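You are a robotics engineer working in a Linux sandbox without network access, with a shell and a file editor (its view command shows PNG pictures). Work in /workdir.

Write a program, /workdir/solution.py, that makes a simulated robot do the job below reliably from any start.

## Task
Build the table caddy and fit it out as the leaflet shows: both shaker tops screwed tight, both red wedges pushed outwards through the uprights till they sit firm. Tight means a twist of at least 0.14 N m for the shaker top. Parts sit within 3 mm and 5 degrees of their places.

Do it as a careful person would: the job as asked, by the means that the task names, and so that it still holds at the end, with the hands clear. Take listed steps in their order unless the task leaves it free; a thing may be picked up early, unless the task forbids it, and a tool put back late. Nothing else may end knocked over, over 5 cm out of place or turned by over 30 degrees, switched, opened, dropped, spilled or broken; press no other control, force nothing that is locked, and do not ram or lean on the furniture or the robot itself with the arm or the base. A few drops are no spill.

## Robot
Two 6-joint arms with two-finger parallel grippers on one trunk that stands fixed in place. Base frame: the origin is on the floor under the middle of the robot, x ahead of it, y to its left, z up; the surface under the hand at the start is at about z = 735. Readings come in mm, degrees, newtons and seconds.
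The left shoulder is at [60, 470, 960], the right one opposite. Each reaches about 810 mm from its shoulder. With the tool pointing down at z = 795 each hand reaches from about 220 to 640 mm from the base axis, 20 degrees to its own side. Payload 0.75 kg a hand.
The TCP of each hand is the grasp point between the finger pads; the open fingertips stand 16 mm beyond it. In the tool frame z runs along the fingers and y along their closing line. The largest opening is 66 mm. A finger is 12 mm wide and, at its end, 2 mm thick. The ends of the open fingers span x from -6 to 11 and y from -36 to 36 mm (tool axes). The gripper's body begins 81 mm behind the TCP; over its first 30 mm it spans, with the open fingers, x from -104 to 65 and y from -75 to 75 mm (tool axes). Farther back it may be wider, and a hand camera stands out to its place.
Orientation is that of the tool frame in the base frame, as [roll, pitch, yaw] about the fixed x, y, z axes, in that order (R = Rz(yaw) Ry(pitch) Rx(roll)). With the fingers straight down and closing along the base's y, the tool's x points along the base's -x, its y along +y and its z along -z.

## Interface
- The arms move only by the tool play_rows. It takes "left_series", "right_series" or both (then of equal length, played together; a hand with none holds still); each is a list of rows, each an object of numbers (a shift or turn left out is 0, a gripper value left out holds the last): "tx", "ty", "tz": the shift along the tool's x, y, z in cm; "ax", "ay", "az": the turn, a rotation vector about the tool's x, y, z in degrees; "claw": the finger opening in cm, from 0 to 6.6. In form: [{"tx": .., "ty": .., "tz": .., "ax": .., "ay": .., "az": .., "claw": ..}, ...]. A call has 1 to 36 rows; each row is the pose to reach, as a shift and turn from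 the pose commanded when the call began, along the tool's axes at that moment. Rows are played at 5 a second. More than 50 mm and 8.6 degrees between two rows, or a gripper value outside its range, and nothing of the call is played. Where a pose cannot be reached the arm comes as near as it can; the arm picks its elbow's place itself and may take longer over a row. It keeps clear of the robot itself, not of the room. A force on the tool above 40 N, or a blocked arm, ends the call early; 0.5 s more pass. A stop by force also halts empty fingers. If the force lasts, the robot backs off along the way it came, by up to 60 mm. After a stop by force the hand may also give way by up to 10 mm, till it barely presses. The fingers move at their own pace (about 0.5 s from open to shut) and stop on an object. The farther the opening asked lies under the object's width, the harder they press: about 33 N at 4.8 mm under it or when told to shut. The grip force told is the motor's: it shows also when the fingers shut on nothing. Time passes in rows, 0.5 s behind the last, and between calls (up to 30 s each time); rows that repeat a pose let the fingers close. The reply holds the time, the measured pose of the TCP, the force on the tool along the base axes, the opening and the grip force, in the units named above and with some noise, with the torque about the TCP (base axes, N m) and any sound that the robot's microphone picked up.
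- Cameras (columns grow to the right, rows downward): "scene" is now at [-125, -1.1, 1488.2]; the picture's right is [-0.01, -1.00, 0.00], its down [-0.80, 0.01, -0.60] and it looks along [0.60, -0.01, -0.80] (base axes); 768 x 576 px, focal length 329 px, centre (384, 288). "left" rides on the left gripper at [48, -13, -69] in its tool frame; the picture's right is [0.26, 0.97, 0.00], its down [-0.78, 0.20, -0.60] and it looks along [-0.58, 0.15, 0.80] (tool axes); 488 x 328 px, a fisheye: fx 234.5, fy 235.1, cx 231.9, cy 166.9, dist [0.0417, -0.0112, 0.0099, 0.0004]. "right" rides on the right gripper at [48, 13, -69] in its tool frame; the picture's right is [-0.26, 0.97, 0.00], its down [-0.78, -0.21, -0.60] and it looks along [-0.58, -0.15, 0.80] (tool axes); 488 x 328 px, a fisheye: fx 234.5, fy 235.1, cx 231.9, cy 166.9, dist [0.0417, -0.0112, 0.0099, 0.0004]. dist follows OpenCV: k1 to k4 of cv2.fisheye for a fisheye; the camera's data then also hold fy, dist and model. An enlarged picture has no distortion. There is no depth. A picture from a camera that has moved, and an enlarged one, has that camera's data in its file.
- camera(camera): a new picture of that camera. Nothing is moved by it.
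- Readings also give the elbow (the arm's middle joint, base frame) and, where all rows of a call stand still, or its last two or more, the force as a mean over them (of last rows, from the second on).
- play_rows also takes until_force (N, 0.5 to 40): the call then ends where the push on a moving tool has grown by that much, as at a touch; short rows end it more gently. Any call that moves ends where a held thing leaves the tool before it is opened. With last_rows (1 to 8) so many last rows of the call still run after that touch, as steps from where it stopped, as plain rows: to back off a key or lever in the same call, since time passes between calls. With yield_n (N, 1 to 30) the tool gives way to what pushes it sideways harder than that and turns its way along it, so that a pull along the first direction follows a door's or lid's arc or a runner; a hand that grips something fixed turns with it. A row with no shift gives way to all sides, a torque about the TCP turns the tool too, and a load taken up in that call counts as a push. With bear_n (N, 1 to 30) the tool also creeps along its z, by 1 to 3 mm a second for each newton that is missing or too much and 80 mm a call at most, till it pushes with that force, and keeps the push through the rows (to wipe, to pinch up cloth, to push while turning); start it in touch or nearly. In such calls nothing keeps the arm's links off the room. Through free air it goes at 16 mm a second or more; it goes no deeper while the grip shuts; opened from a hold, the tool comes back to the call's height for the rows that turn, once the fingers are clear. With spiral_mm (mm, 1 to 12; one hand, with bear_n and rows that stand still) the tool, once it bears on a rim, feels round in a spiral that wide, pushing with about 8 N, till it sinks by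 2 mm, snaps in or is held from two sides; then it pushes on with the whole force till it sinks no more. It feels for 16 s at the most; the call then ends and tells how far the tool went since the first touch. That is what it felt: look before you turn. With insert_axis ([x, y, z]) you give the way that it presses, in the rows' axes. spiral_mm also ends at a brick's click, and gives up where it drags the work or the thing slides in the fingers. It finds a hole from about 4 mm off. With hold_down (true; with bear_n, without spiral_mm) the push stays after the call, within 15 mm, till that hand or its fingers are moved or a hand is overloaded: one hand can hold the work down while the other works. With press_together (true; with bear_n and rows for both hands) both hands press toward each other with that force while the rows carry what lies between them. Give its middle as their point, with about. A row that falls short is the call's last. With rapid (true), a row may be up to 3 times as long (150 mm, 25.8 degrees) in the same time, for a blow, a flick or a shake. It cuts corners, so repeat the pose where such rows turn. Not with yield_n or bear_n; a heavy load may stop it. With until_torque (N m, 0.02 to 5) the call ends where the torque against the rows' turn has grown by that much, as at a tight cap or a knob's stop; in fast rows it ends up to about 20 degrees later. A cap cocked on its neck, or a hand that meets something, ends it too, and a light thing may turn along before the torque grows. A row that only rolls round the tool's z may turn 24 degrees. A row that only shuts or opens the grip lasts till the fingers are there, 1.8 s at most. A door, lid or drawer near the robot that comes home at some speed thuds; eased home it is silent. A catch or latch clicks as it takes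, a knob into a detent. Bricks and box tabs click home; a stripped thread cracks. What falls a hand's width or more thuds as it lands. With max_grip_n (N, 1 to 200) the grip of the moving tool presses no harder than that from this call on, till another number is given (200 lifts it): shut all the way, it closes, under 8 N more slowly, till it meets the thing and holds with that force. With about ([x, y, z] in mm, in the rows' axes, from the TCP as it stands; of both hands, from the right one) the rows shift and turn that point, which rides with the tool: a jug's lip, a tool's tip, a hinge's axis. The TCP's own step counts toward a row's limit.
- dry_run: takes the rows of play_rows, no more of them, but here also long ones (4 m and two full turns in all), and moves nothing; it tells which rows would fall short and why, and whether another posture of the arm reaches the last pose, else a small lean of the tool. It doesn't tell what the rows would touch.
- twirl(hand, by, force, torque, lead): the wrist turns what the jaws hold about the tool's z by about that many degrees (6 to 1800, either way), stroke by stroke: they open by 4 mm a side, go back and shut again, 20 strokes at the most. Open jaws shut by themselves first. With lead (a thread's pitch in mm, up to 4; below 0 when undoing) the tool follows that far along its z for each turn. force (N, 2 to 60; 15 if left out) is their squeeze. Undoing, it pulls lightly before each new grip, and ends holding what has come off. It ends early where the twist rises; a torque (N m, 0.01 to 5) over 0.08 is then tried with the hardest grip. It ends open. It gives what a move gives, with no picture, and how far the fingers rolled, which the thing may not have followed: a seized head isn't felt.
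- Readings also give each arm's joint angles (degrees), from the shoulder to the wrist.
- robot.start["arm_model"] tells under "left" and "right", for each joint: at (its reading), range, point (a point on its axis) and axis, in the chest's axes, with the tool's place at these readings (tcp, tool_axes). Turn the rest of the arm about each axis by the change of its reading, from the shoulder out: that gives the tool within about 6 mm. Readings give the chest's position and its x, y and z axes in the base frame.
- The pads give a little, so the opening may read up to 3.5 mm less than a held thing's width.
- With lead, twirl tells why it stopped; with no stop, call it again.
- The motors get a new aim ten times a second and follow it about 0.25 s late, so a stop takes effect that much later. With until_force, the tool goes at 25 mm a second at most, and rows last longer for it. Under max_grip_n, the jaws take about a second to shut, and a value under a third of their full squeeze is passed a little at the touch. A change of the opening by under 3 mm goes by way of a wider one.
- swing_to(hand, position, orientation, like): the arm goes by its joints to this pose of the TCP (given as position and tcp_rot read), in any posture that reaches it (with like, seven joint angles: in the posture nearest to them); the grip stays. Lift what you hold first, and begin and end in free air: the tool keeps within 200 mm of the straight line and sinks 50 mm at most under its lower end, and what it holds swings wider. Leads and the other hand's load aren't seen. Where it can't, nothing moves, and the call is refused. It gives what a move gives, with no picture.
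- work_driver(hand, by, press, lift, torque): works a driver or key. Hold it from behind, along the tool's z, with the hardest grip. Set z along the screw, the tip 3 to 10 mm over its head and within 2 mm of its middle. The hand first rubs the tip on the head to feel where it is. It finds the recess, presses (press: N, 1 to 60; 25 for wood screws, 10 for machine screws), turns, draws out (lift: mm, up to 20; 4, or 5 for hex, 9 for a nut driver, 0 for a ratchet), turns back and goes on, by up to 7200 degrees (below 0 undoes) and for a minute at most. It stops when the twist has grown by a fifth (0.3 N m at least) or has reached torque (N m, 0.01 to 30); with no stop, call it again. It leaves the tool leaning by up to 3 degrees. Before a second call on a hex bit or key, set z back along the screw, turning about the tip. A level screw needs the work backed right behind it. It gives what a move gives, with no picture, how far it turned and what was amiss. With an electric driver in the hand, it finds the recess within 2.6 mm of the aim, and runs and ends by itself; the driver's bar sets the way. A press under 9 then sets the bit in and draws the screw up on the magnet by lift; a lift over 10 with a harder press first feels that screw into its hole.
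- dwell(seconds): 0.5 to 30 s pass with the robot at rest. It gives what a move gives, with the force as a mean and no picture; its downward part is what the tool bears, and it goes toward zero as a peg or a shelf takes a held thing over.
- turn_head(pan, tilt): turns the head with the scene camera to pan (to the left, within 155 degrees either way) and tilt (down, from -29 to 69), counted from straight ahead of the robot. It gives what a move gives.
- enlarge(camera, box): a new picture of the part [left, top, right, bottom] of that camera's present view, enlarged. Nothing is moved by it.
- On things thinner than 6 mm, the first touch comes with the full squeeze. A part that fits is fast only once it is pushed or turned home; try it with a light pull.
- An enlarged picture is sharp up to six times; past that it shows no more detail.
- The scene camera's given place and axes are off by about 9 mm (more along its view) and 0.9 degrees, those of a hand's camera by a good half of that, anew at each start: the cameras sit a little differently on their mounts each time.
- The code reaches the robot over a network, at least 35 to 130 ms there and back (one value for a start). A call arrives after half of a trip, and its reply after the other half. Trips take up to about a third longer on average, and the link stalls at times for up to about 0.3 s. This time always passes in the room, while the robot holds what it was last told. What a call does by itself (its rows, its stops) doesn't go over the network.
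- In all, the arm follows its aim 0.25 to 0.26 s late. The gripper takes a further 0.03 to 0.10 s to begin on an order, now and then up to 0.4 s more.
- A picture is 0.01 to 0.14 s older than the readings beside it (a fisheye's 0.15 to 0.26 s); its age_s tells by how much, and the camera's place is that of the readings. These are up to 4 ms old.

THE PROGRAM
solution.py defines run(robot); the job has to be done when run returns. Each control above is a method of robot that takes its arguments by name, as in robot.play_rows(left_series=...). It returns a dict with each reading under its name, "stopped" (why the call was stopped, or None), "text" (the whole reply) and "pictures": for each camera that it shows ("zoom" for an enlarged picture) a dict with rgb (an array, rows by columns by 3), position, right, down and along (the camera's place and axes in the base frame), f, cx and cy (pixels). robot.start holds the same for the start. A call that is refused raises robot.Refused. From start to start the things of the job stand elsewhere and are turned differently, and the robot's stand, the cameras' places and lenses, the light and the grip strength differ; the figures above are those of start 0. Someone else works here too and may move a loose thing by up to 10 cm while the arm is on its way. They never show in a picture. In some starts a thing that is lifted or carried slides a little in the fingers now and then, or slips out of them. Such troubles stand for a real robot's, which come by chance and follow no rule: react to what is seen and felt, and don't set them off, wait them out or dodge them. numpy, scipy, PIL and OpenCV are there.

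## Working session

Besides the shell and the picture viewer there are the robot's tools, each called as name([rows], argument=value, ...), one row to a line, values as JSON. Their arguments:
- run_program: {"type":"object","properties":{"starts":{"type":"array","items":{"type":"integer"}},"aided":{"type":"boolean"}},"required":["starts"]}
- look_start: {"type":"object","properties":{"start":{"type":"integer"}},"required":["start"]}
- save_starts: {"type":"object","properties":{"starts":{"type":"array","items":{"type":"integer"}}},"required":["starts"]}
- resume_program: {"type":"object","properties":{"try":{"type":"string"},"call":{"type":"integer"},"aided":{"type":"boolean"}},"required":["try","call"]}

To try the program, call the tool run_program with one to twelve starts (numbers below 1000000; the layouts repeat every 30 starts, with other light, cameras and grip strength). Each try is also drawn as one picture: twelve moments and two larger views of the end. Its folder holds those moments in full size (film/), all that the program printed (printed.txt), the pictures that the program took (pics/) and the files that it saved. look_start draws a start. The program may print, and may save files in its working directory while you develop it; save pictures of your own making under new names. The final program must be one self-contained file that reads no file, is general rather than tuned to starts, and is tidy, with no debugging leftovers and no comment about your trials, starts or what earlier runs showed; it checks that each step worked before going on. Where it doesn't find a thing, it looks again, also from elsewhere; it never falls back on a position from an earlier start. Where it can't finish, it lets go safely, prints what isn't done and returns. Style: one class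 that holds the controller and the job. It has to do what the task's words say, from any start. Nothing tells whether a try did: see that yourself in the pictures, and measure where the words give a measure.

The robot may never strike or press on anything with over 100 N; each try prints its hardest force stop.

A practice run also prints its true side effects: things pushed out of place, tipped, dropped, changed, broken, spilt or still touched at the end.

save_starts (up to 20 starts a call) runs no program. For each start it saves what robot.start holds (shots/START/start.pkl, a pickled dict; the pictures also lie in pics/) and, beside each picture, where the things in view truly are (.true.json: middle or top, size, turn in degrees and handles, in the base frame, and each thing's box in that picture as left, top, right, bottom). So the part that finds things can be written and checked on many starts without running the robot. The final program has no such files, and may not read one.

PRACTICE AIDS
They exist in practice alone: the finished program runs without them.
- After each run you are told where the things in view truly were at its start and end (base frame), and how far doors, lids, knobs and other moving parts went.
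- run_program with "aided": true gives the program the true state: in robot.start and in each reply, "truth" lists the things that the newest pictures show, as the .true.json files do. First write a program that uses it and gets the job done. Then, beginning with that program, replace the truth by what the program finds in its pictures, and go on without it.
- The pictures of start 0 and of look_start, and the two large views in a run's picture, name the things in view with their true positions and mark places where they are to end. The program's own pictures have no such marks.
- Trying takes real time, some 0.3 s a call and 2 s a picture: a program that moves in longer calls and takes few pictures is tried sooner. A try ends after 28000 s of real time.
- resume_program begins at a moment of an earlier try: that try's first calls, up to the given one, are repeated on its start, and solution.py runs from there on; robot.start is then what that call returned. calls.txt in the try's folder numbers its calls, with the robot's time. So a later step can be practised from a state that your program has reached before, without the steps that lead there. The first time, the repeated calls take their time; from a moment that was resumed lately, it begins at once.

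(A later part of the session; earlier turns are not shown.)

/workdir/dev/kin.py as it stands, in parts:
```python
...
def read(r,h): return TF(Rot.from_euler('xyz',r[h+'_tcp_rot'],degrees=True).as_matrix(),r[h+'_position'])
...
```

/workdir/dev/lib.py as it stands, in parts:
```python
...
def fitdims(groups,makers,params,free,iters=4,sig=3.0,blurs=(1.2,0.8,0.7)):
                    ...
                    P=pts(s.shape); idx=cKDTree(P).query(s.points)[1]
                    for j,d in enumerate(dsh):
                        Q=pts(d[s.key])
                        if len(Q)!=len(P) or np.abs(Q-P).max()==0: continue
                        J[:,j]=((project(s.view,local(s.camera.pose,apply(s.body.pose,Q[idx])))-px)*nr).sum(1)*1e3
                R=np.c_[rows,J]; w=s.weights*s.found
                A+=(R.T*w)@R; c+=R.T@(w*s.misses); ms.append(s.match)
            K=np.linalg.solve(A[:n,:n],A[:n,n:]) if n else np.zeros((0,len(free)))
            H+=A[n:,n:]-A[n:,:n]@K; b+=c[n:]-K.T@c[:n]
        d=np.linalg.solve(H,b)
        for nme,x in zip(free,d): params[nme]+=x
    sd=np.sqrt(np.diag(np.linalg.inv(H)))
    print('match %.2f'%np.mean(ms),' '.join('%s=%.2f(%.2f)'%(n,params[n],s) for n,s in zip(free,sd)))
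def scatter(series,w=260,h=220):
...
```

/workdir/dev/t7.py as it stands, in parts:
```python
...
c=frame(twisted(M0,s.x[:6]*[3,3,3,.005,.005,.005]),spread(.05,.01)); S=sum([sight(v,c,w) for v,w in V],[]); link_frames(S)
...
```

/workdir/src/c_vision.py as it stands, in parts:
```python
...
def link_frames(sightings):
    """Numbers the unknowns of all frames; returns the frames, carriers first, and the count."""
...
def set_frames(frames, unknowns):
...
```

```bash
cd /workdir/dev && export OMP_NUM_THREADS=1 && python3 - <<'E'
s=open('lib.py').read()
s=s.replace("; ms=[]\n","; ms=[]; Ks=[]\n").replace("b+=c[n:]-K.T@c[:n]\n","b+=c[n:]-K.T@c[:n]; Ks.append(K)\n").replace("        for nme,x in zip(free,d): params[nme]+=x\n","        for nme,x in zip(free,d): params[nme]+=x\n        for gi,K in enumerate(Ks): state[gi]=state[gi]-K@d; set_frames(link_frames(groups[gi])[0],state[gi])\n")
open('lib.py','w').write(s)
E
python3 t7.py | tail -13
```

```text
match 0.94 ax=9.86(0.13) az=17.96(0.37) bx=-0.20(0.19) cx=-22.21(0.17) dx=3.97(0.11) dz=0.07(0.31) ex=-12.48(0.16) fx=16.50(0.10) gx=21.93(0.08) t0=1.37(0.31) t1=20.39(0.23) gb=0.22(0.07) k=6.64(0.11) kx=0.14(0.04) bz=17.76(0.39)
66
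match 0.93 ax=8.85(0.41) az=15.67(0.43) bx=-1.09(0.41) cx=-24.76(0.43) dx=2.48(0.41) dz=-1.59(0.42) ex=-14.92(0.43) fx=13.79(0.41) gx=19.40(0.41) t0=1.16(0.07) t1=19.88(0.16) gb=-0.12(0.05) k=7.47(0.05) kx=0.25(0.02) bz=15.42(0.43)
[ 0.28 -0.1   0.12 -0.06 -0.   -0.06] [3.63 3.55 4.4  0.21 0.26 0.36]
66
match 0.94 ax=8.63(0.41) az=15.44(0.43) bx=-1.30(0.41) cx=-24.90(0.43) dx=2.26(0.41) dz=-1.81(0.42) ex=-15.06(0.43) fx=13.52(0.41) gx=19.13(0.41) t0=1.14(0.07) t1=19.82(0.16) gb=-0.15(0.05) k=7.48(0.06) kx=0.25(0.02) bz=15.20(0.43)
[ 0.03 -0.03  0.02 -0.06 -0.   -0.04] [3.67 3.62 4.44 0.21 0.26 0.34]
0.94 [ 1.23 -0.11 -3.54 -0.31  0.32 -0.57] [0.06 0.07 0.12 0.04 0.07 0.04]
0.95 [-4.6   3.44 -4.05 -0.16  0.62 -0.45] [0.06 0.08 0.13 0.05 0.06 0.04]
0.92 [-1.45  7.88  1.77  0.07  0.2   0.09] [0.06 0.07 0.1  0.04 0.06 0.04]
0.95 [ 1.33 -7.57  5.14 -0.09  0.32  0.2 ] [0.06 0.07 0.09 0.04 0.06 0.04]
0.92 [-2.45 -3.78  0.07 -0.24 -0.12  0.11] [0.06 0.07 0.11 0.04 0.06 0.04]
0.93 [-1.92 -4.05  5.42 -0.28 -0.1   0.16] [0.05 0.06 0.09 0.04 0.06 0.04]
```

```bash
cd /workdir; ls; wc -l src/*.py dev/*.py; cat tab.txt | head -80
```

```text
dev
mont.py
pics
runs
shots
solution.py
src
start0
tab.py
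tab.txt
   93 src/a_geom.py
   69 src/b_shapes.py
  278 src/c_vision.py
   30 src/d_arm.py
   42 dev/e2.py
   47 dev/e3.py
   24 dev/e4.py
   44 dev/kin.py
   80 dev/lib.py
   27 dev/t1.py
   36 dev/t2.py
   46 dev/t3.py
   25 dev/t4.py
    6 dev/t5.py
   50 dev/t6.py
   35 dev/t7.py
  932 total
== 0 cam [-1.2500e+02 -1.1000e+00  1.4882e+03] 329.4 (576, 768, 3) [-0.8, 52.8] L [345.5, 67.3, 1035.4] R [345.0, -235.2, 1093.9] chest [0.2, -0.0, 960.0] 234.5 231.9
    caddy base         [587.0, -60.0, 743.0] [256.0, 200.0, 16.0] -90.0 0 [735.0, 751.0] 
    dark upright       [620.0, -340.0, 852.0] [12.0, 44.0, 228.0] -90.0 0 [738.0, 966.0] 
    dark upright       [620.0, -260.0, 852.0] [12.0, 44.0, 228.0] -90.0 0 [738.0, 966.0] 
    handle bar         [423.0, -51.0, 742.0] [270.0, 36.0, 14.0] -91.0 0 [735.0, 749.0] 
    lacquered holder   [399.0, 405.0, 794.0] [70.0, 70.0, 118.0] 159.0 0 [735.0, 853.0] 
    lacquered holder   [406.0, 280.0, 794.0] [70.0, 70.0, 118.0] 86.0 0 [735.0, 853.0] 
    pierced plate      [565.0, 250.0, 755.0] [256.0, 200.0, 8.0] -90.0 0 [751.0, 759.0] 
    red wedge          [406.0, -504.0, 743.0] [56.0, 10.0, 17.0] -125.0 0 [735.0, 752.0] 
    red wedge          [525.0, -382.0, 743.0] [56.0, 10.0, 17.0] 33.0 0 [735.0, 752.0] 
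    shaker top         [369.0, -270.0, 743.0] [43.0, 43.0, 16.0] -23.0 0 [735.0, 751.0] 
    shaker top         [526.0, -270.0, 743.0] [43.0, 43.0, 16.0] 98.0 0 [735.0, 751.0] 
    spice shaker       [445.0, -294.0, 772.0] [42.0, 42.0, 74.0] 180.0 0 [735.0, 809.0] 
    spice shaker       [628.0, -562.0, 772.0] [42.0, 42.0, 74.0] -108.0 0 [735.0, 809.0] 
    toothpick pot      [428.0, -437.0, 766.0] [32.0, 32.0, 62.0] 24.0 0 [735.0, 797.0] 
== 1 cam [-133.6   20.7 1481.7] 394.6 (576, 768, 3) [15.8, 57.5] L [304.2, 179.7, 1069.4] R [285.0, -45.4, 1066.0] chest [0.1, 0.2, 959.9] 234.5 231.9
    caddy base         [491.0, 106.0, 743.0] [256.0, 200.0, 16.0] -99.0 0 [735.0, 751.0] 
    dark upright       [570.0, -190.0, 852.0] [12.0, 44.0, 228.0] -90.0 0 [738.0, 966.0] 
    dark upright       [570.0, -110.0, 852.0] [12.0, 44.0, 228.0] -90.0 0 [738.0, 966.0] 
    handle bar         [335.0, 100.0, 742.0] [270.0, 36.0, 14.0] -90.0 0 [735.0, 749.0] 
    lacquered holder   [311.0, 373.0, 794.0] [70.0, 70.0, 118.0] -163.0 0 [735.0, 853.0] 
    lacquered holder   [335.0, 535.0, 794.0] [70.0, 70.0, 118.0] -79.0 0 [735.0, 853.0] 
    pierced plate      [515.0, 400.0, 755.0] [256.0, 200.0, 8.0] -90.0 0 [751.0, 759.0] 
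    red wedge          [290.0, -290.0, 743.0] [56.0, 10.0, 17.0] 44.0 0 [735.0, 752.0] 
    red wedge          [496.0, -94.0, 743.0] [56.0, 10.0, 17.0] 96.0 0 [735.0, 752.0] 
    shaker top         [266.0, 89.0, 743.0] [43.0, 43.0, 16.0] -56.0 0 [735.0, 751.0] 
    shaker top         [499.0, -167.0, 743.0] [43.0, 43.0, 16.0] -121.0 0 [735.0, 751.0] 
    spice shaker       [385.0, -177.0, 772.0] [42.0, 42.0, 74.0] 52.0 0 [735.0, 809.0] 
    spice shaker       [513.0, -313.0, 772.0] [42.0, 42.0, 74.0] 61.0 0 [735.0, 809.0] 
    toothpick pot      [491.0, -234.0, 766.0] [32.0, 32.0, 62.0] -168.0 0 [735.0, 797.0] 
== 2 cam [-120.8    2.3 1493.7] 363.9 (576, 768, 3) [1.5, 49.1] L [337.2, 103.5, 975.2] R [351.9, -295.8, 1025.7] chest [-0.0, 0.2, 960.0] 234.5 231.9
    caddy base         [457.0, -4.0, 743.0] [256.0, 200.0, 16.0] -11.0 0 [735.0, 751.0] 
    dark upright       [520.0, -290.0, 852.0] [12.0, 44.0, 228.0] -90.0 0 [738.0, 966.0] 
    dark upright       [520.0, -210.0, 852.0] [12.0, 44.0, 228.0] -90.0 0 [738.0, 966.0] 
    handle bar         [229.0, -36.0, 742.0] [270.0, 36.0, 14.0] 93.0 0 [735.0, 749.0] 
    lacquered holder   [290.0, 257.0, 794.0] [70.0, 70.0, 118.0] -178.0 0 [735.0, 853.0] 
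    lacquered holder   [300.0, 454.0, 794.0] [70.0, 70.0, 118.0] 170.0 0 [735.0, 853.0] 
    pierced plate      [465.0, 300.0, 755.0] [256.0, 200.0, 8.0] -90.0 0 [751.0, 759.0] 
    red wedge          [348.0, -434.0, 743.0] [56.0, 10.0, 17.0] -71.0 0 [735.0, 752.0] 
    red wedge          [539.0, -380.0, 743.0] [56.0, 10.0, 17.0] 153.0 0 [735.0, 752.0] 
    shaker top         [259.0, -461.0, 743.0] [43.0, 43.0, 16.0] 41.0 0 [735.0, 751.0] 
    shaker top         [498.0, -441.0, 743.0] [43.0, 43.0, 16.0] 27.0 0 [735.0, 751.0] 
    spice shaker       [346.0, -327.0, 772.0] [42.0, 42.0, 74.0] -36.0 0 [735.0, 809.0] 
    spice shaker       [616.0, -321.0, 772.0] [42.0, 42.0, 74.0] 138.0 0 [735.0, 809.0] 
    toothpick pot      [329.0, -236.0, 766.0] [32.0, 32.0, 62.0] 45.0 0 [735.0, 797.0] 
== 3 cam [-130.9   -6.4 1481.8] 341.2 (576, 768, 3) [-4.8, 57.5] L [287.5, 17.2, 1036.2] R [368.7, -303.1, 1002.6] chest [0.0, -0.2, 960.0] 234.5 231.9
    caddy base         [526.0, -109.0, 743.0] [256.0, 200.0, 16.0] 13.0 0 [735.0, 751.0] 
    dark upright       [570.0, -390.0, 852.0] [12.0, 44.0, 228.0] -90.0 0 [738.0, 966.0] 
    dark upright       [570.0, -310.0, 852.0] [12.0, 44.0, 228.0] -90.0 0 [738.0, 966.0] 
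    handle bar         [337.0, -96.0, 742.0] [270.0, 36.0, 14.0] -89.0 0 [735.0, 749.0] 
    lacquered holder   [323.0, 126.0, 794.0] [70.0, 70.0, 118.0] -86.0 0 [735.0, 853.0] 
    lacquered holder   [325.0, 271.0, 794.0] [70.0, 70.0, 118.0] -87.0 0 [735.0, 853.0] 
    pierced plate      [515.0, 200.0, 755.0] [256.0, 200.0, 8.0] -90.0 0 [751.0, 759.0] 
    red wedge          [324.0, -332.0, 743.0] [56.0, 10.0, 17.0] 42.0 0 [735.0, 752.0] 
    red wedge          [470.0, -370.0, 743.0] [56.0, 10.0, 17.0] 145.0 0 [735.0, 752.0] 
    shaker top         [402.0, -310.0, 743.0] [43.0, 43.0, 16.0] 177.0 0 [735.0, 751.0] 
    shaker top         [487.0, -558.0, 743.0] [43.0, 43.0, 16.0] 119.0 0 [735.0, 751.0] 
    spice shaker       [403.0, -482.0, 772.0] [42.0, 42.0, 74.0] -21.0 0 [735.0, 809.0] 
    spice shaker       [647.0, -301.0, 772.0] [42.0, 42.0, 74.0] -87.0 0 [735.0, 809.0] 
    toothpick pot      [484.0, -282.0, 766.0] [32.0, 32.0, 62.0] -150.0 0 [735.0, 797.0] 
== 4 cam [-118.1   -8.  1498.2] 317.2 (576, 768, 3) [-5.1, 46.1] L [349.2, 43.1, 1020.2] R [335.7, -248.4, 1070.9] chest [-0.1, 0.1, 960.0] 234.5 231.9
    caddy base         [533.0, -81.0, 743.0] [256.0, 200.0, 16.0] 84.0 0 [735.0, 751.0] 
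    dark upright       [570.0, -340.0, 852.0] [12.0, 44.0, 228.0] -90.0 0 [738.0, 966.0] 
    dark upright       [570.0, -260.0, 852.0] [12.0, 44.0, 228.0] -90.0 0 [738.0, 966.0] 
    handle bar         [349.0, -80.0, 742.0] [270.0, 36.0, 14.0] -83.0 0 [735.0, 749.0] 
    lacquered holder   [324.0, 115.0, 794.0] [70.0, 70.0, 118.0] 89.0 0 [735.0, 853.0] 
    lacquered holder   [343.0, 282.0, 794.0] [70.0, 70.0, 118.0] 60.0 0 [735.0, 853.0] 
    pierced plate      [515.0, 250.0, 755.0] [256.0, 200.0, 8.0] -90.0 0 [751.0, 759.0] 
    red wedge          [474.0, -467.0, 743.0] [56.0, 10.0, 17.0] -64.0 0 [735.0, 752.0] 
    red wedge          [510.0, -290.0, 743.0] [56.0, 10.0, 17.0] -105.0 0 [735.0, 752.0] 
    shaker top         [327.0, -386.0, 743.0] [43.0, 43.0, 16.0] -41.0 0 [735.0, 751.0] 
    shaker top         [630.0, -469.0, 743.0] [43.0, 43.0, 16.0] -104.0 0 [735.0, 751.0] 
    spice shaker       [406.0, -325.0, 772.0] [42.0, 42.0, 74.0] -173.0 0 [735.0, 809.0] 
    spice shaker       [486.0, -382.0, 772.0] [42.0, 42.0, 74.0] -29.0 0 [735.0, 809.0] 
    toothpick pot      [339.0, -299.0, 766.0] [32.0, 32.0, 62.0] 14.0 0 [735.0, 797.0] 
== 5 cam [-113.8  -14.  1506.9] 296.4 (576, 768, 3) [-8.5, 40.7] L [285.0, 42.9, 1054.4] R [274.7, -764.1, 1088.8] chest [0.1, 0.1, 960.0] 234.5 231.9
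    caddy base         [549.0, -63.0, 743.0] [256.0, 200.0, 16.0] 179.0 0 [735.0, 751.0] 
    dark upright       [620.0, -340.0, 852.0] [12.0, 44.0, 228.0] -90.0 0 [738.0, 966.0] 
    dark upright       [620.0, -260.0, 852.0] [12.0, 44.0, 228.0] -90.0 0 [738.0, 966.0] 
    handle bar         [355.0, -131.0, 742.0] [270.0, 36.0, 14.0] -82.0 0 [735.0, 749.0] 
```

```bash
cd /workdir; cat src/a_geom.py src/b_shapes.py src/c_vision.py src/d_arm.py
```

```text
"""Builds the table caddy of the leaflet and fits it out.

Parts are found and followed by fitting their edges to enlarged pictures. The
same fits calibrate the cameras and the arms while the job goes on. Lengths are
in mm, poses are 4 x 4 matrices in a frame in which the table top is level.
"""
import itertools
from types import SimpleNamespace as Record

import cv2
import numpy as np
from scipy.spatial import ConvexHull
from scipy.spatial.transform import Rotation

TABLE = 735.0
X, Y, Z = np.eye(3)


# ---------------------------------------------------------------- poses

def norm(v):
    return np.linalg.norm(v, axis=-1)


def unit(v):
    v = np.asarray(v, float)
    return v / (norm(v)[..., None] + 1e-12)


def rotation(vector):
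    return cv2.Rodrigues(np.asarray(vector, float))[0]


def rotation_vector(matrix):
    return Rotation.from_matrix(matrix[..., :3, :3]).as_rotvec()


def pose(matrix=np.eye(3), place=(0, 0, 0)):
    result = np.eye(4)
    result[:3, :3] = matrix[:3, :3]
    result[:3, 3] = place
    return result


def shift(*vector):
    return pose(place=np.ravel(vector))


def turn(axis, degrees):
    return pose(rotation(np.asarray(axis) * np.radians(degrees)))


def inverse(p):
    return pose(p[:3, :3].T, -p[:3, :3].T @ p[:3, 3])


def apply(p, points):
    return np.asarray(points) @ p[:3, :3].T + p[:3, 3]


def local(p, points):
    return (np.asarray(points) - p[:3, 3]) @ p[:3, :3]


def skew(v):
    return np.array([[0, -v[2], v[1]], [v[2], 0, -v[0]], [-v[1], v[0], 0]])


def twisted(p, twist, pivot=None):
    """The pose shifted by twist[:3] and turned by twist[3:] about the pivot."""
    pivot = p[:3, 3] if pivot is None else pivot
    spin = rotation(twist[3:])
    return pose(spin @ p[:3, :3], pivot + spin @ (p[:3, 3] - pivot) + twist[:3])


def twist_between(start, end):
    return np.r_[end[:3, 3] - start[:3, 3], rotation_vector(end[:3, :3] @ start[:3, :3].T)]


def gap(start, end):
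    """Distance and angle in degrees between two poses."""
    twist = twist_between(start, end)
    return norm(twist[:3]), np.degrees(norm(twist[3:]))


def heading(p):
    return np.degrees(np.arctan2(p[1, 0], p[0, 0]))


def lean(p):
    return np.degrees(np.arccos(np.clip(p[2, 2], -1, 1)))


# ---------------------------------------------------------------- shapes

def new_shape():
    """Edges and barrels are what a camera sees; convex pieces, added or cut out, what hides."""
    return Record(edges=np.zeros((0, 7)), barrels=[], pieces=[], corners=np.zeros((0, 3)))


def rectangle(length, width, z, x=0.0, y=0.0):
    return np.array([[x + a * length / 2, y + b * width / 2, z] for a, b in ((1, 1), (-1, 1), (-1, -1), (1, -1))])


def circle(radius, z, x=0.0, y=0.0, sides=40):
    angles = np.arange(sides) * 2 * np.pi / sides
    return np.c_[x + radius * np.cos(angles), y + radius * np.sin(angles), np.full(sides, z)]


def rounded(length, width, radius, z):
    middles = rectangle(length - 2 * radius, width - 2 * radius, z)
    return np.array([middle + radius * np.array([np.cos(a), np.sin(a), 0]) for k, middle in enumerate(middles)
                     for a in (k + np.linspace(0, 1, 5)) * np.pi / 2])


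def add_line(shape, points, step, weight=1.0, closed=True):
    points = np.asarray(points, float)
    for start, end in zip(points, np.roll(points, -1, 0) if closed else points[1:]):
        length = norm(end - start)
        count = max(1, int(length / step + 0.5))
        if length > 0.8:
            places = start + np.outer((np.arange(count) + 0.5) / count, end - start)
            shape.edges = np.vstack([shape.edges, np.c_[places, np.tile([*unit(end - start), weight], (count, 1))]])


def add_piece(shape, sign, *rings):
    hull = ConvexHull(np.vstack(rings))
    shape.pieces.append((sign, np.unique(hull.equations.round(6), axis=0)))
    if sign > 0:
        shape.corners = np.vstack([shape.corners, hull.points[hull.vertices]])
        shape.centre = (shape.corners.min(0) + shape.corners.max(0)) / 2
        shape.radius = norm(shape.corners - shape.centre).max()


def add_hole(shape, ring, thickness, bevel, step=2.5):
    """A hole through a board, bevelled at both ends; ring(wider, z) gives its outline."""
    rings = [ring(bevel, 0), ring(0, bevel), ring(0, thickness - bevel), ring(bevel, thickness)]
    for points, weight in zip(rings, (0.6, 0.7, 1.0, 0.6)):
        add_line(shape, points, step, weight)
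    for lower, upper in zip(rings, rings[1:]):
        add_piece(shape, -1, lower, upper)


def add_slot(shape, length, width, x, y, thickness, bevel):
    add_hole(shape, lambda more, z: rectangle(length + 2 * more, width + 2 * more, z, x, y), thickness, bevel)


def add_bore(shape, radius, x, y, thickness, bevel):
    add_hole(shape, lambda more, z: circle(radius + more, z, x, y), thickness, bevel, 9)


def board(length, width, thickness, corner, slot, bevel, post=108):
    shape = new_shape()
    bottom, top = rounded(length, width, corner, 0), rounded(length, width, corner, thickness)
    add_line(shape, bottom, 5)
    add_line(shape, top, 5)
    add_piece(shape, 1, bottom, top)
    for x in (-post, post):
        add_slot(shape, *slot, x, 0, thickness, bevel)
    return shape


# ---------------------------------------------------------------- pictures

BINS = 8


def camera_pose(picture):
    u, _, v = np.linalg.svd(np.c_[picture["right"], picture["down"], picture["along"]])
    return pose(u @ v, picture["position"])


def make_view(picture):
    """A picture prepared for the search for edges."""
    lab = cv2.cvtColor(picture["rgb"].astype(np.float32) / 255, cv2.COLOR_RGB2Lab)
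    lab = cv2.GaussianBlur(lab, (0, 0), 0.8) * np.float32([1, 1.3, 1.3])
    return Record(rgb=picture["rgb"], lab=lab, size=np.array(lab.shape[1::-1]), distances=None,
                  focal=np.array([picture["f"], picture.get("fy", picture["f"])]),
                  centre=np.array([picture["cx"], picture["cy"]]) - 0.5,
                  bend=picture.get("dist") if picture.get("model") == "fisheye" else None)


def project(view, points):
    """Pixels of points given in the camera's axes."""
    if view.bend is None:
        return view.centre + view.focal * points[..., :2] / np.maximum(points[..., 2:], 1.0)
    radius = norm(points[..., :2])[..., None] + 1e-9
    angle = np.arctan2(radius, points[..., 2:])
    angle = angle * (1 + sum(k * angle ** (2 * i + 2) for i, k in enumerate(view.bend)))
    return view.centre + view.focal * points[..., :2] * angle / radius


def in_picture(view, pixels, border=3):
    return np.all((pixels > border) & (pixels < view.size - 1 - border), axis=-1)


def edge_distances(view):
    """For each edge direction, the distance from every pixel to such an edge."""
    if view.distances is None:
        gx = cv2.Sobel(view.lab, cv2.CV_32F, 1, 0, scale=0.125)
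        gy = cv2.Sobel(view.lab, cv2.CV_32F, 0, 1, scale=0.125)
        xx, yy, xy = (gx * gx).sum(2), (gy * gy).sum(2), (gx * gy).sum(2)
        angle, strength = 0.5 * np.arctan2(2 * xy, xx - yy), np.sqrt(xx + yy)
        low = max(0.9, 3.0 * float(np.median(strength[::4, ::4])))
        edges = cv2.Canny((100 * strength * np.cos(angle)).astype(np.int16),
                          (100 * strength * np.sin(angle)).astype(np.int16),
                          100 * low, 180 * low, L2gradient=True) > 0
        turns = angle[edges] / np.pi * BINS
        view.distances = np.empty((BINS,) + edges.shape, np.float32)
        for k in range(BINS):
            free = np.ones(edges.shape, np.uint8)
            free[edges] = np.abs((turns - k + BINS / 2) % BINS - BINS / 2) > 0.95
            view.distances[k] = np.minimum(cv2.distanceTransform(free, cv2.DIST_L2, 3), 300)
    return view.distances


def edge_nearness(view, pixels, normals, scale):
    """Near 1 where an edge with that normal lies within about scale pixels."""
    bins = np.rint(np.arctan2(normals[..., 1], normals[..., 0]) / np.pi * BINS).astype(int) % BINS
    at = np.clip(np.rint(pixels), 0, view.size - 1).astype(int)
    distance = edge_distances(view)[bins, at[..., 1], at[..., 0]]
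    return np.where(in_picture(view, pixels, 0), 1 / (1 + (distance / scale) ** 2), 0.3)


def edges_across(view, pixels, normals, reach):
    """Offsets and strengths (0 to 1) of the edges met along each normal."""
    steps = np.arange(-reach - 2, reach + 3, dtype=np.float32)
    along = normals[:, ::-1] * [1, -1]
    profile = 0
    for side in (-1.5, 0, 1.5):
        grid = (pixels + side * along)[:, None] + steps[:, None] * normals[:, None]
        profile = profile + cv2.remap(view.lab, grid.astype(np.float32), None, cv2.INTER_LINEAR,
                                      borderMode=cv2.BORDER_REPLICATE) / 3
    slope = norm(profile[:, 2:] - profile[:, :-2]) / 2
    before, here, after = slope[:, :-2], slope[:, 1:-1], slope[:, 2:]
    peak = (here >= before) & (here > after)
    fine = np.where(peak, 0.5 * (after - before) / np.maximum(2 * here - before - after, 1e-6), 0)
    clear = np.maximum(here - 0.6, 0) ** 2
    return steps[2:-2] + fine, peak * clear / (clear + 1.0)


def solid_length(shape, points, eye):
    """How much of the shape lies on the way from each point to the eye."""
    total = np.zeros(len(points))
    rays = eye - points
    nearest = np.clip(((shape.centre - points) * rays).sum(1) / (rays * rays).sum(1), 0, 1)
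    near = np.flatnonzero(norm(points + nearest[:, None] * rays - shape.centre) < shape.radius)
    for sign, planes in shape.pieces if len(near) else ():
        slope = rays[near] @ planes[:, :3].T
        slope[np.abs(slope) < 1e-9] = 1e-9
        crossing = -(points[near] @ planes[:, :3].T + planes[:, 3]) / slope
        first = np.maximum(np.where(slope < 0, crossing, 0).max(1), 0)
        last = np.minimum(np.where(slope > 0, crossing, 1).min(1), 1)
        total[near] += sign * np.maximum(last - first, 0)
    return total * norm(rays)


def in_sight(points, eye, blockers):
    """Which points are hidden from the eye by none of the (shape, pose) pairs."""
    free = np.ones(len(points), bool)
    for shape, place in blockers:
        free[free] = solid_length(shape, local(place, points[free]), local(place, eye)) < 0.4
    return free


def outline(shape, eye):
    """Points, directions and weights of the edges that an eye in the shape's frame sees."""
    rows = [shape.edges]
    for radius, low, high in shape.barrels:
        spread = np.arccos(min(radius / max(norm(eye[:2]), 1e-6), 1))
        heights = np.arange(low + 1, high - 0.5, 2.0)
        for angle in np.arctan2(eye[1], eye[0]) + np.array([spread, -spread]):
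            side = np.tile([radius * np.cos(angle), radius * np.sin(angle), 0, 0, 0, 1, 1], (len(heights), 1))
            side[:, 2] = heights
            rows.append(side)
    rows = np.vstack(rows)
    rows = rows[solid_length(shape, rows[:, :3], eye) < 0.4]
    return rows[:, :3], rows[:, 3:6], rows[:, 6]


# ---------------------------------------------------------------- fitting

def spread(mm, degrees):
    """The doubt of a pose: its columns are twists of one standard deviation."""
    deviations = np.r_[np.broadcast_to(mm, 3), np.radians(np.broadcast_to(degrees, 3))]
    return np.diag(deviations)[:, deviations > 0]


def frame(start, doubt=np.zeros((6, 0)), pivot=None, carrier=None):
    """A pose to be fitted. It also follows whatever its carrier is found to do."""
    return Record(start=start, pose=start, doubt=doubt, carrier=carrier,
                  pivot=start[:3, 3] if pivot is None else pivot)


def sighting(view, camera, shape, body, blockers=()):
    """A shape in a picture; camera and body are frames, blockers (shape, frame) pairs."""
    return Record(view=view, camera=camera, shape=shape, body=body, blockers=blockers,
                  count=0, match=0.0)


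def motion_at(item, point):
    """How the unknowns move a frame, as twists about the given point."""
    motion = item.motion.copy()
    motion[:3] -= skew(point - item.pivot) @ motion[3:]
    return motion


def link_frames(sightings):
    """Numbers the unknowns of all frames; returns the frames, carriers first, and the count."""
    frames = []

    def add(item):
        if item is not None and not any(item is known for known in frames):
            add(item.carrier)
            frames.append(item)

    for seen in sightings:
        for item in [seen.camera, seen.body] + [body for _, body in seen.blockers]:
            add(item)
    total, first = sum(item.doubt.shape[1] for item in frames), 0
    for item in frames:
        item.columns = slice(first, first + item.doubt.shape[1])
        first = item.columns.stop
        item.motion = np.zeros((6, total)) if item.carrier is None else motion_at(item.carrier, item.pivot)
        item.motion[:, item.columns] = item.doubt
    return frames, total


def set_frames(frames, unknowns):
    for item in frames:
        item.pose = item.start
        if item.doubt.shape[1]:
            item.pose = twisted(item.start, item.doubt @ unknowns[item.columns], item.pivot)
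        if item.carrier is not None:
            item.pose = item.carrier.pose @ inverse(item.carrier.start) @ item.pose


def choose_edges(seen):
    eye = seen.camera.pose[:3, 3]
    points, directions, weights = outline(seen.shape, local(seen.body.pose, eye))
    world = apply(seen.body.pose, points)
    ahead = local(seen.camera.pose, world)
    slant = norm(np.cross(directions @ seen.body.pose[:3, :3].T, unit(world - eye)))
    keep = (ahead[:, 2] > 8) & in_picture(seen.view, project(seen.view, ahead)) & (slant > 0.2)
    keep[keep] = in_sight(world[keep], eye, [(shape, body.pose) for shape, body in seen.blockers
                                             if body is not seen.body])
    seen.points, seen.directions, seen.weights = points[keep], directions[keep], (weights * slant)[keep]


def linearise(seen):
    """Pixels and normals of a sighting's edges, and how the unknowns move the pixels."""
    camera, body = seen.camera.pose, seen.body.pose
    world = apply(body, seen.points)
    ahead = local(camera, world)
    pixels = project(seen.view, ahead)
    slope = np.stack([(project(seen.view, ahead + 0.01 * row) - pixels) * 100 for row in camera[:3, :3]], 2)
    along = unit(np.einsum("nij,nj->ni", slope, seen.directions @ body[:3, :3].T))
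    motion = motion_at(seen.body, body[:3, 3]) - motion_at(seen.camera, body[:3, 3])
    by_twist = np.concatenate([slope, np.cross((world - body[:3, 3])[:, None], slope)], 2)
    return pixels, along[:, ::-1] * [1, -1], by_twist @ motion


def search(sightings, frames, unknowns):
    """Finds the unknowns roughly, by drawing samples ever closer round the best ones."""
    random = np.random.default_rng(0)
    root = 1.3 * np.eye(len(unknowns))
    stride = max(1, sum(len(seen.points) for seen in sightings) // 260)
    for stage in range(14):
        set_frames(frames, unknowns)
        steps = random.standard_normal((1500 if stage == 0 else 500, len(unknowns))) @ root.T
        steps[0] = 0
        score, weight, widest = 0, 1e-9, 0
        for seen in sightings:
            every = max(1, min(stride, len(seen.points) // 40))
            pixels, normals, slope = (a[::every] for a in linearise(seen))
            moves = (steps @ slope.reshape(-1, len(unknowns)).T).reshape(len(steps), -1, 2)
            width = np.sqrt((moves[:50] ** 2).mean())
            weights = seen.weights[::every]
            score = score + edge_nearness(seen.view, pixels + moves, normals, max(1.5, 0.25 * width)) @ weights
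            weight, widest = weight + weights.sum(), max(widest, width)
        score = score / weight - 0.002 * ((unknowns + steps) ** 2).sum(1)
        best = steps[np.argsort(-score)[:30]]
        share = np.exp(-np.arange(len(best)) / 10)
        offsets = (best - best[0]) * np.sqrt(share / share.sum())[:, None]
        root = np.linalg.cholesky(0.45 * offsets.T @ offsets + 0.08 * root @ root.T)
        unknowns = unknowns + best[0]
        if widest < 1.5:
            break
    return unknowns


def refine(sightings, frames, unknowns, blurs):
    """Draws the edges onto those in the pictures; returns the unknowns and their precision."""
    precision = np.eye(len(unknowns))
    for blur in blurs:
        set_frames(frames, unknowns)
        precision, pull = np.eye(len(unknowns)), -unknowns
        for seen in sightings:
            pixels, normals, slope = linearise(seen)
            offsets, strengths = edges_across(seen.view, pixels, normals, int(3 * blur + 1))
            belief = strengths * np.exp(-0.5 * (offsets / blur) ** 2)
            found = belief.sum(1)
            seen.misses = (belief * offsets).sum(1) / (found + 1e-9)
            seen.found = found / (found + 0.1)
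            trust = seen.weights * seen.found
            trust = trust / (0.3 + trust.sum() / 150)
            rows = np.einsum("ni,nij->nj", normals, slope)
            precision = precision + (rows.T * trust) @ rows
            pull = pull + rows.T @ (trust * seen.misses)
            seen.count = float(seen.weights.sum())
            seen.match = float(seen.weights ** 2 @ (found > 0.12) / (seen.weights ** 2).sum())
        unknowns = unknowns + np.linalg.solve(precision, pull)
    set_frames(frames, unknowns)
    return unknowns, precision


def fit(sightings, wide=True):
    """Fits all frames of the sightings. Returns the share of edges found and the covariance."""
    frames, total = link_frames(sightings)
    unknowns = np.zeros(total)

    def usable():
        set_frames(frames, unknowns)
        for seen in sightings:
            choose_edges(seen)
            seen.count = seen.match = 0.0
        return [seen for seen in sightings if len(seen.points) > 5]

    shown = usable()
    if wide and shown:
        unknowns = search(shown, frames, unknowns)
        shown = usable()
    unknowns, _ = refine(shown, frames, unknowns, (2.5, 2.0, 1.6, 1.3))
    shown = usable()
    unknowns, precision = refine(shown, frames, unknowns, (1.1, 0.9, 0.7, 0.7))
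    count = sum(seen.count for seen in shown)
    return Record(count=count, match=sum(seen.match * seen.count for seen in shown) / (count + 1e-9),
                  covariance=np.linalg.inv(precision), surprise=float(norm(unknowns)))


# ---------------------------------------------------------------- arms

SIDE = {"left": 1, "right": -1}
DOWN = pose(np.diag([-1.0, 1, -1]))
ELBOW_OFFSET, UPPER_ARM, FOREARM, HAND_LENGTH = 59.55, 300.0, 300.0, 199.8
JOINT_RANGE = np.radians([[-175, 175], [-104, 70], [2, 178], [-175, 175], [-105, 126], [-175, 175]])
JOINT_AXES = (Z, Y, Y, Z, Y, Z)
JOINT_STEPS = ((0, 0, 0), (0, 0, 0), (ELBOW_OFFSET, 0, UPPER_ARM), (0, 0, FOREARM), (0, 0, 0), (0, 0, 0))


def shoulder(hand):
    return np.array([60.0, 470.0 * SIDE[hand], 960.0])


def joint_signs(hand):
    return np.array([-SIDE[hand], 1, 1, -SIDE[hand], 1, -SIDE[hand]])


def forward(hand, joints):
    """The tool's pose, and the twist of the tool for a turn of each joint."""
    axes, points, matrix, place = [], [], np.eye(3), shoulder(hand)
    for axis, step, angle in zip(JOINT_AXES, JOINT_STEPS, joints):
        place = place + matrix @ step
        axes.append(matrix @ axis)
        points.append(place)
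        matrix = matrix @ rotation(axis * angle)
    tool = pose(matrix, place + HAND_LENGTH * matrix[:, 2])
    return tool, np.c_[np.cross(axes, tool[:3, 3] - points), axes].T, np.array(points)
```

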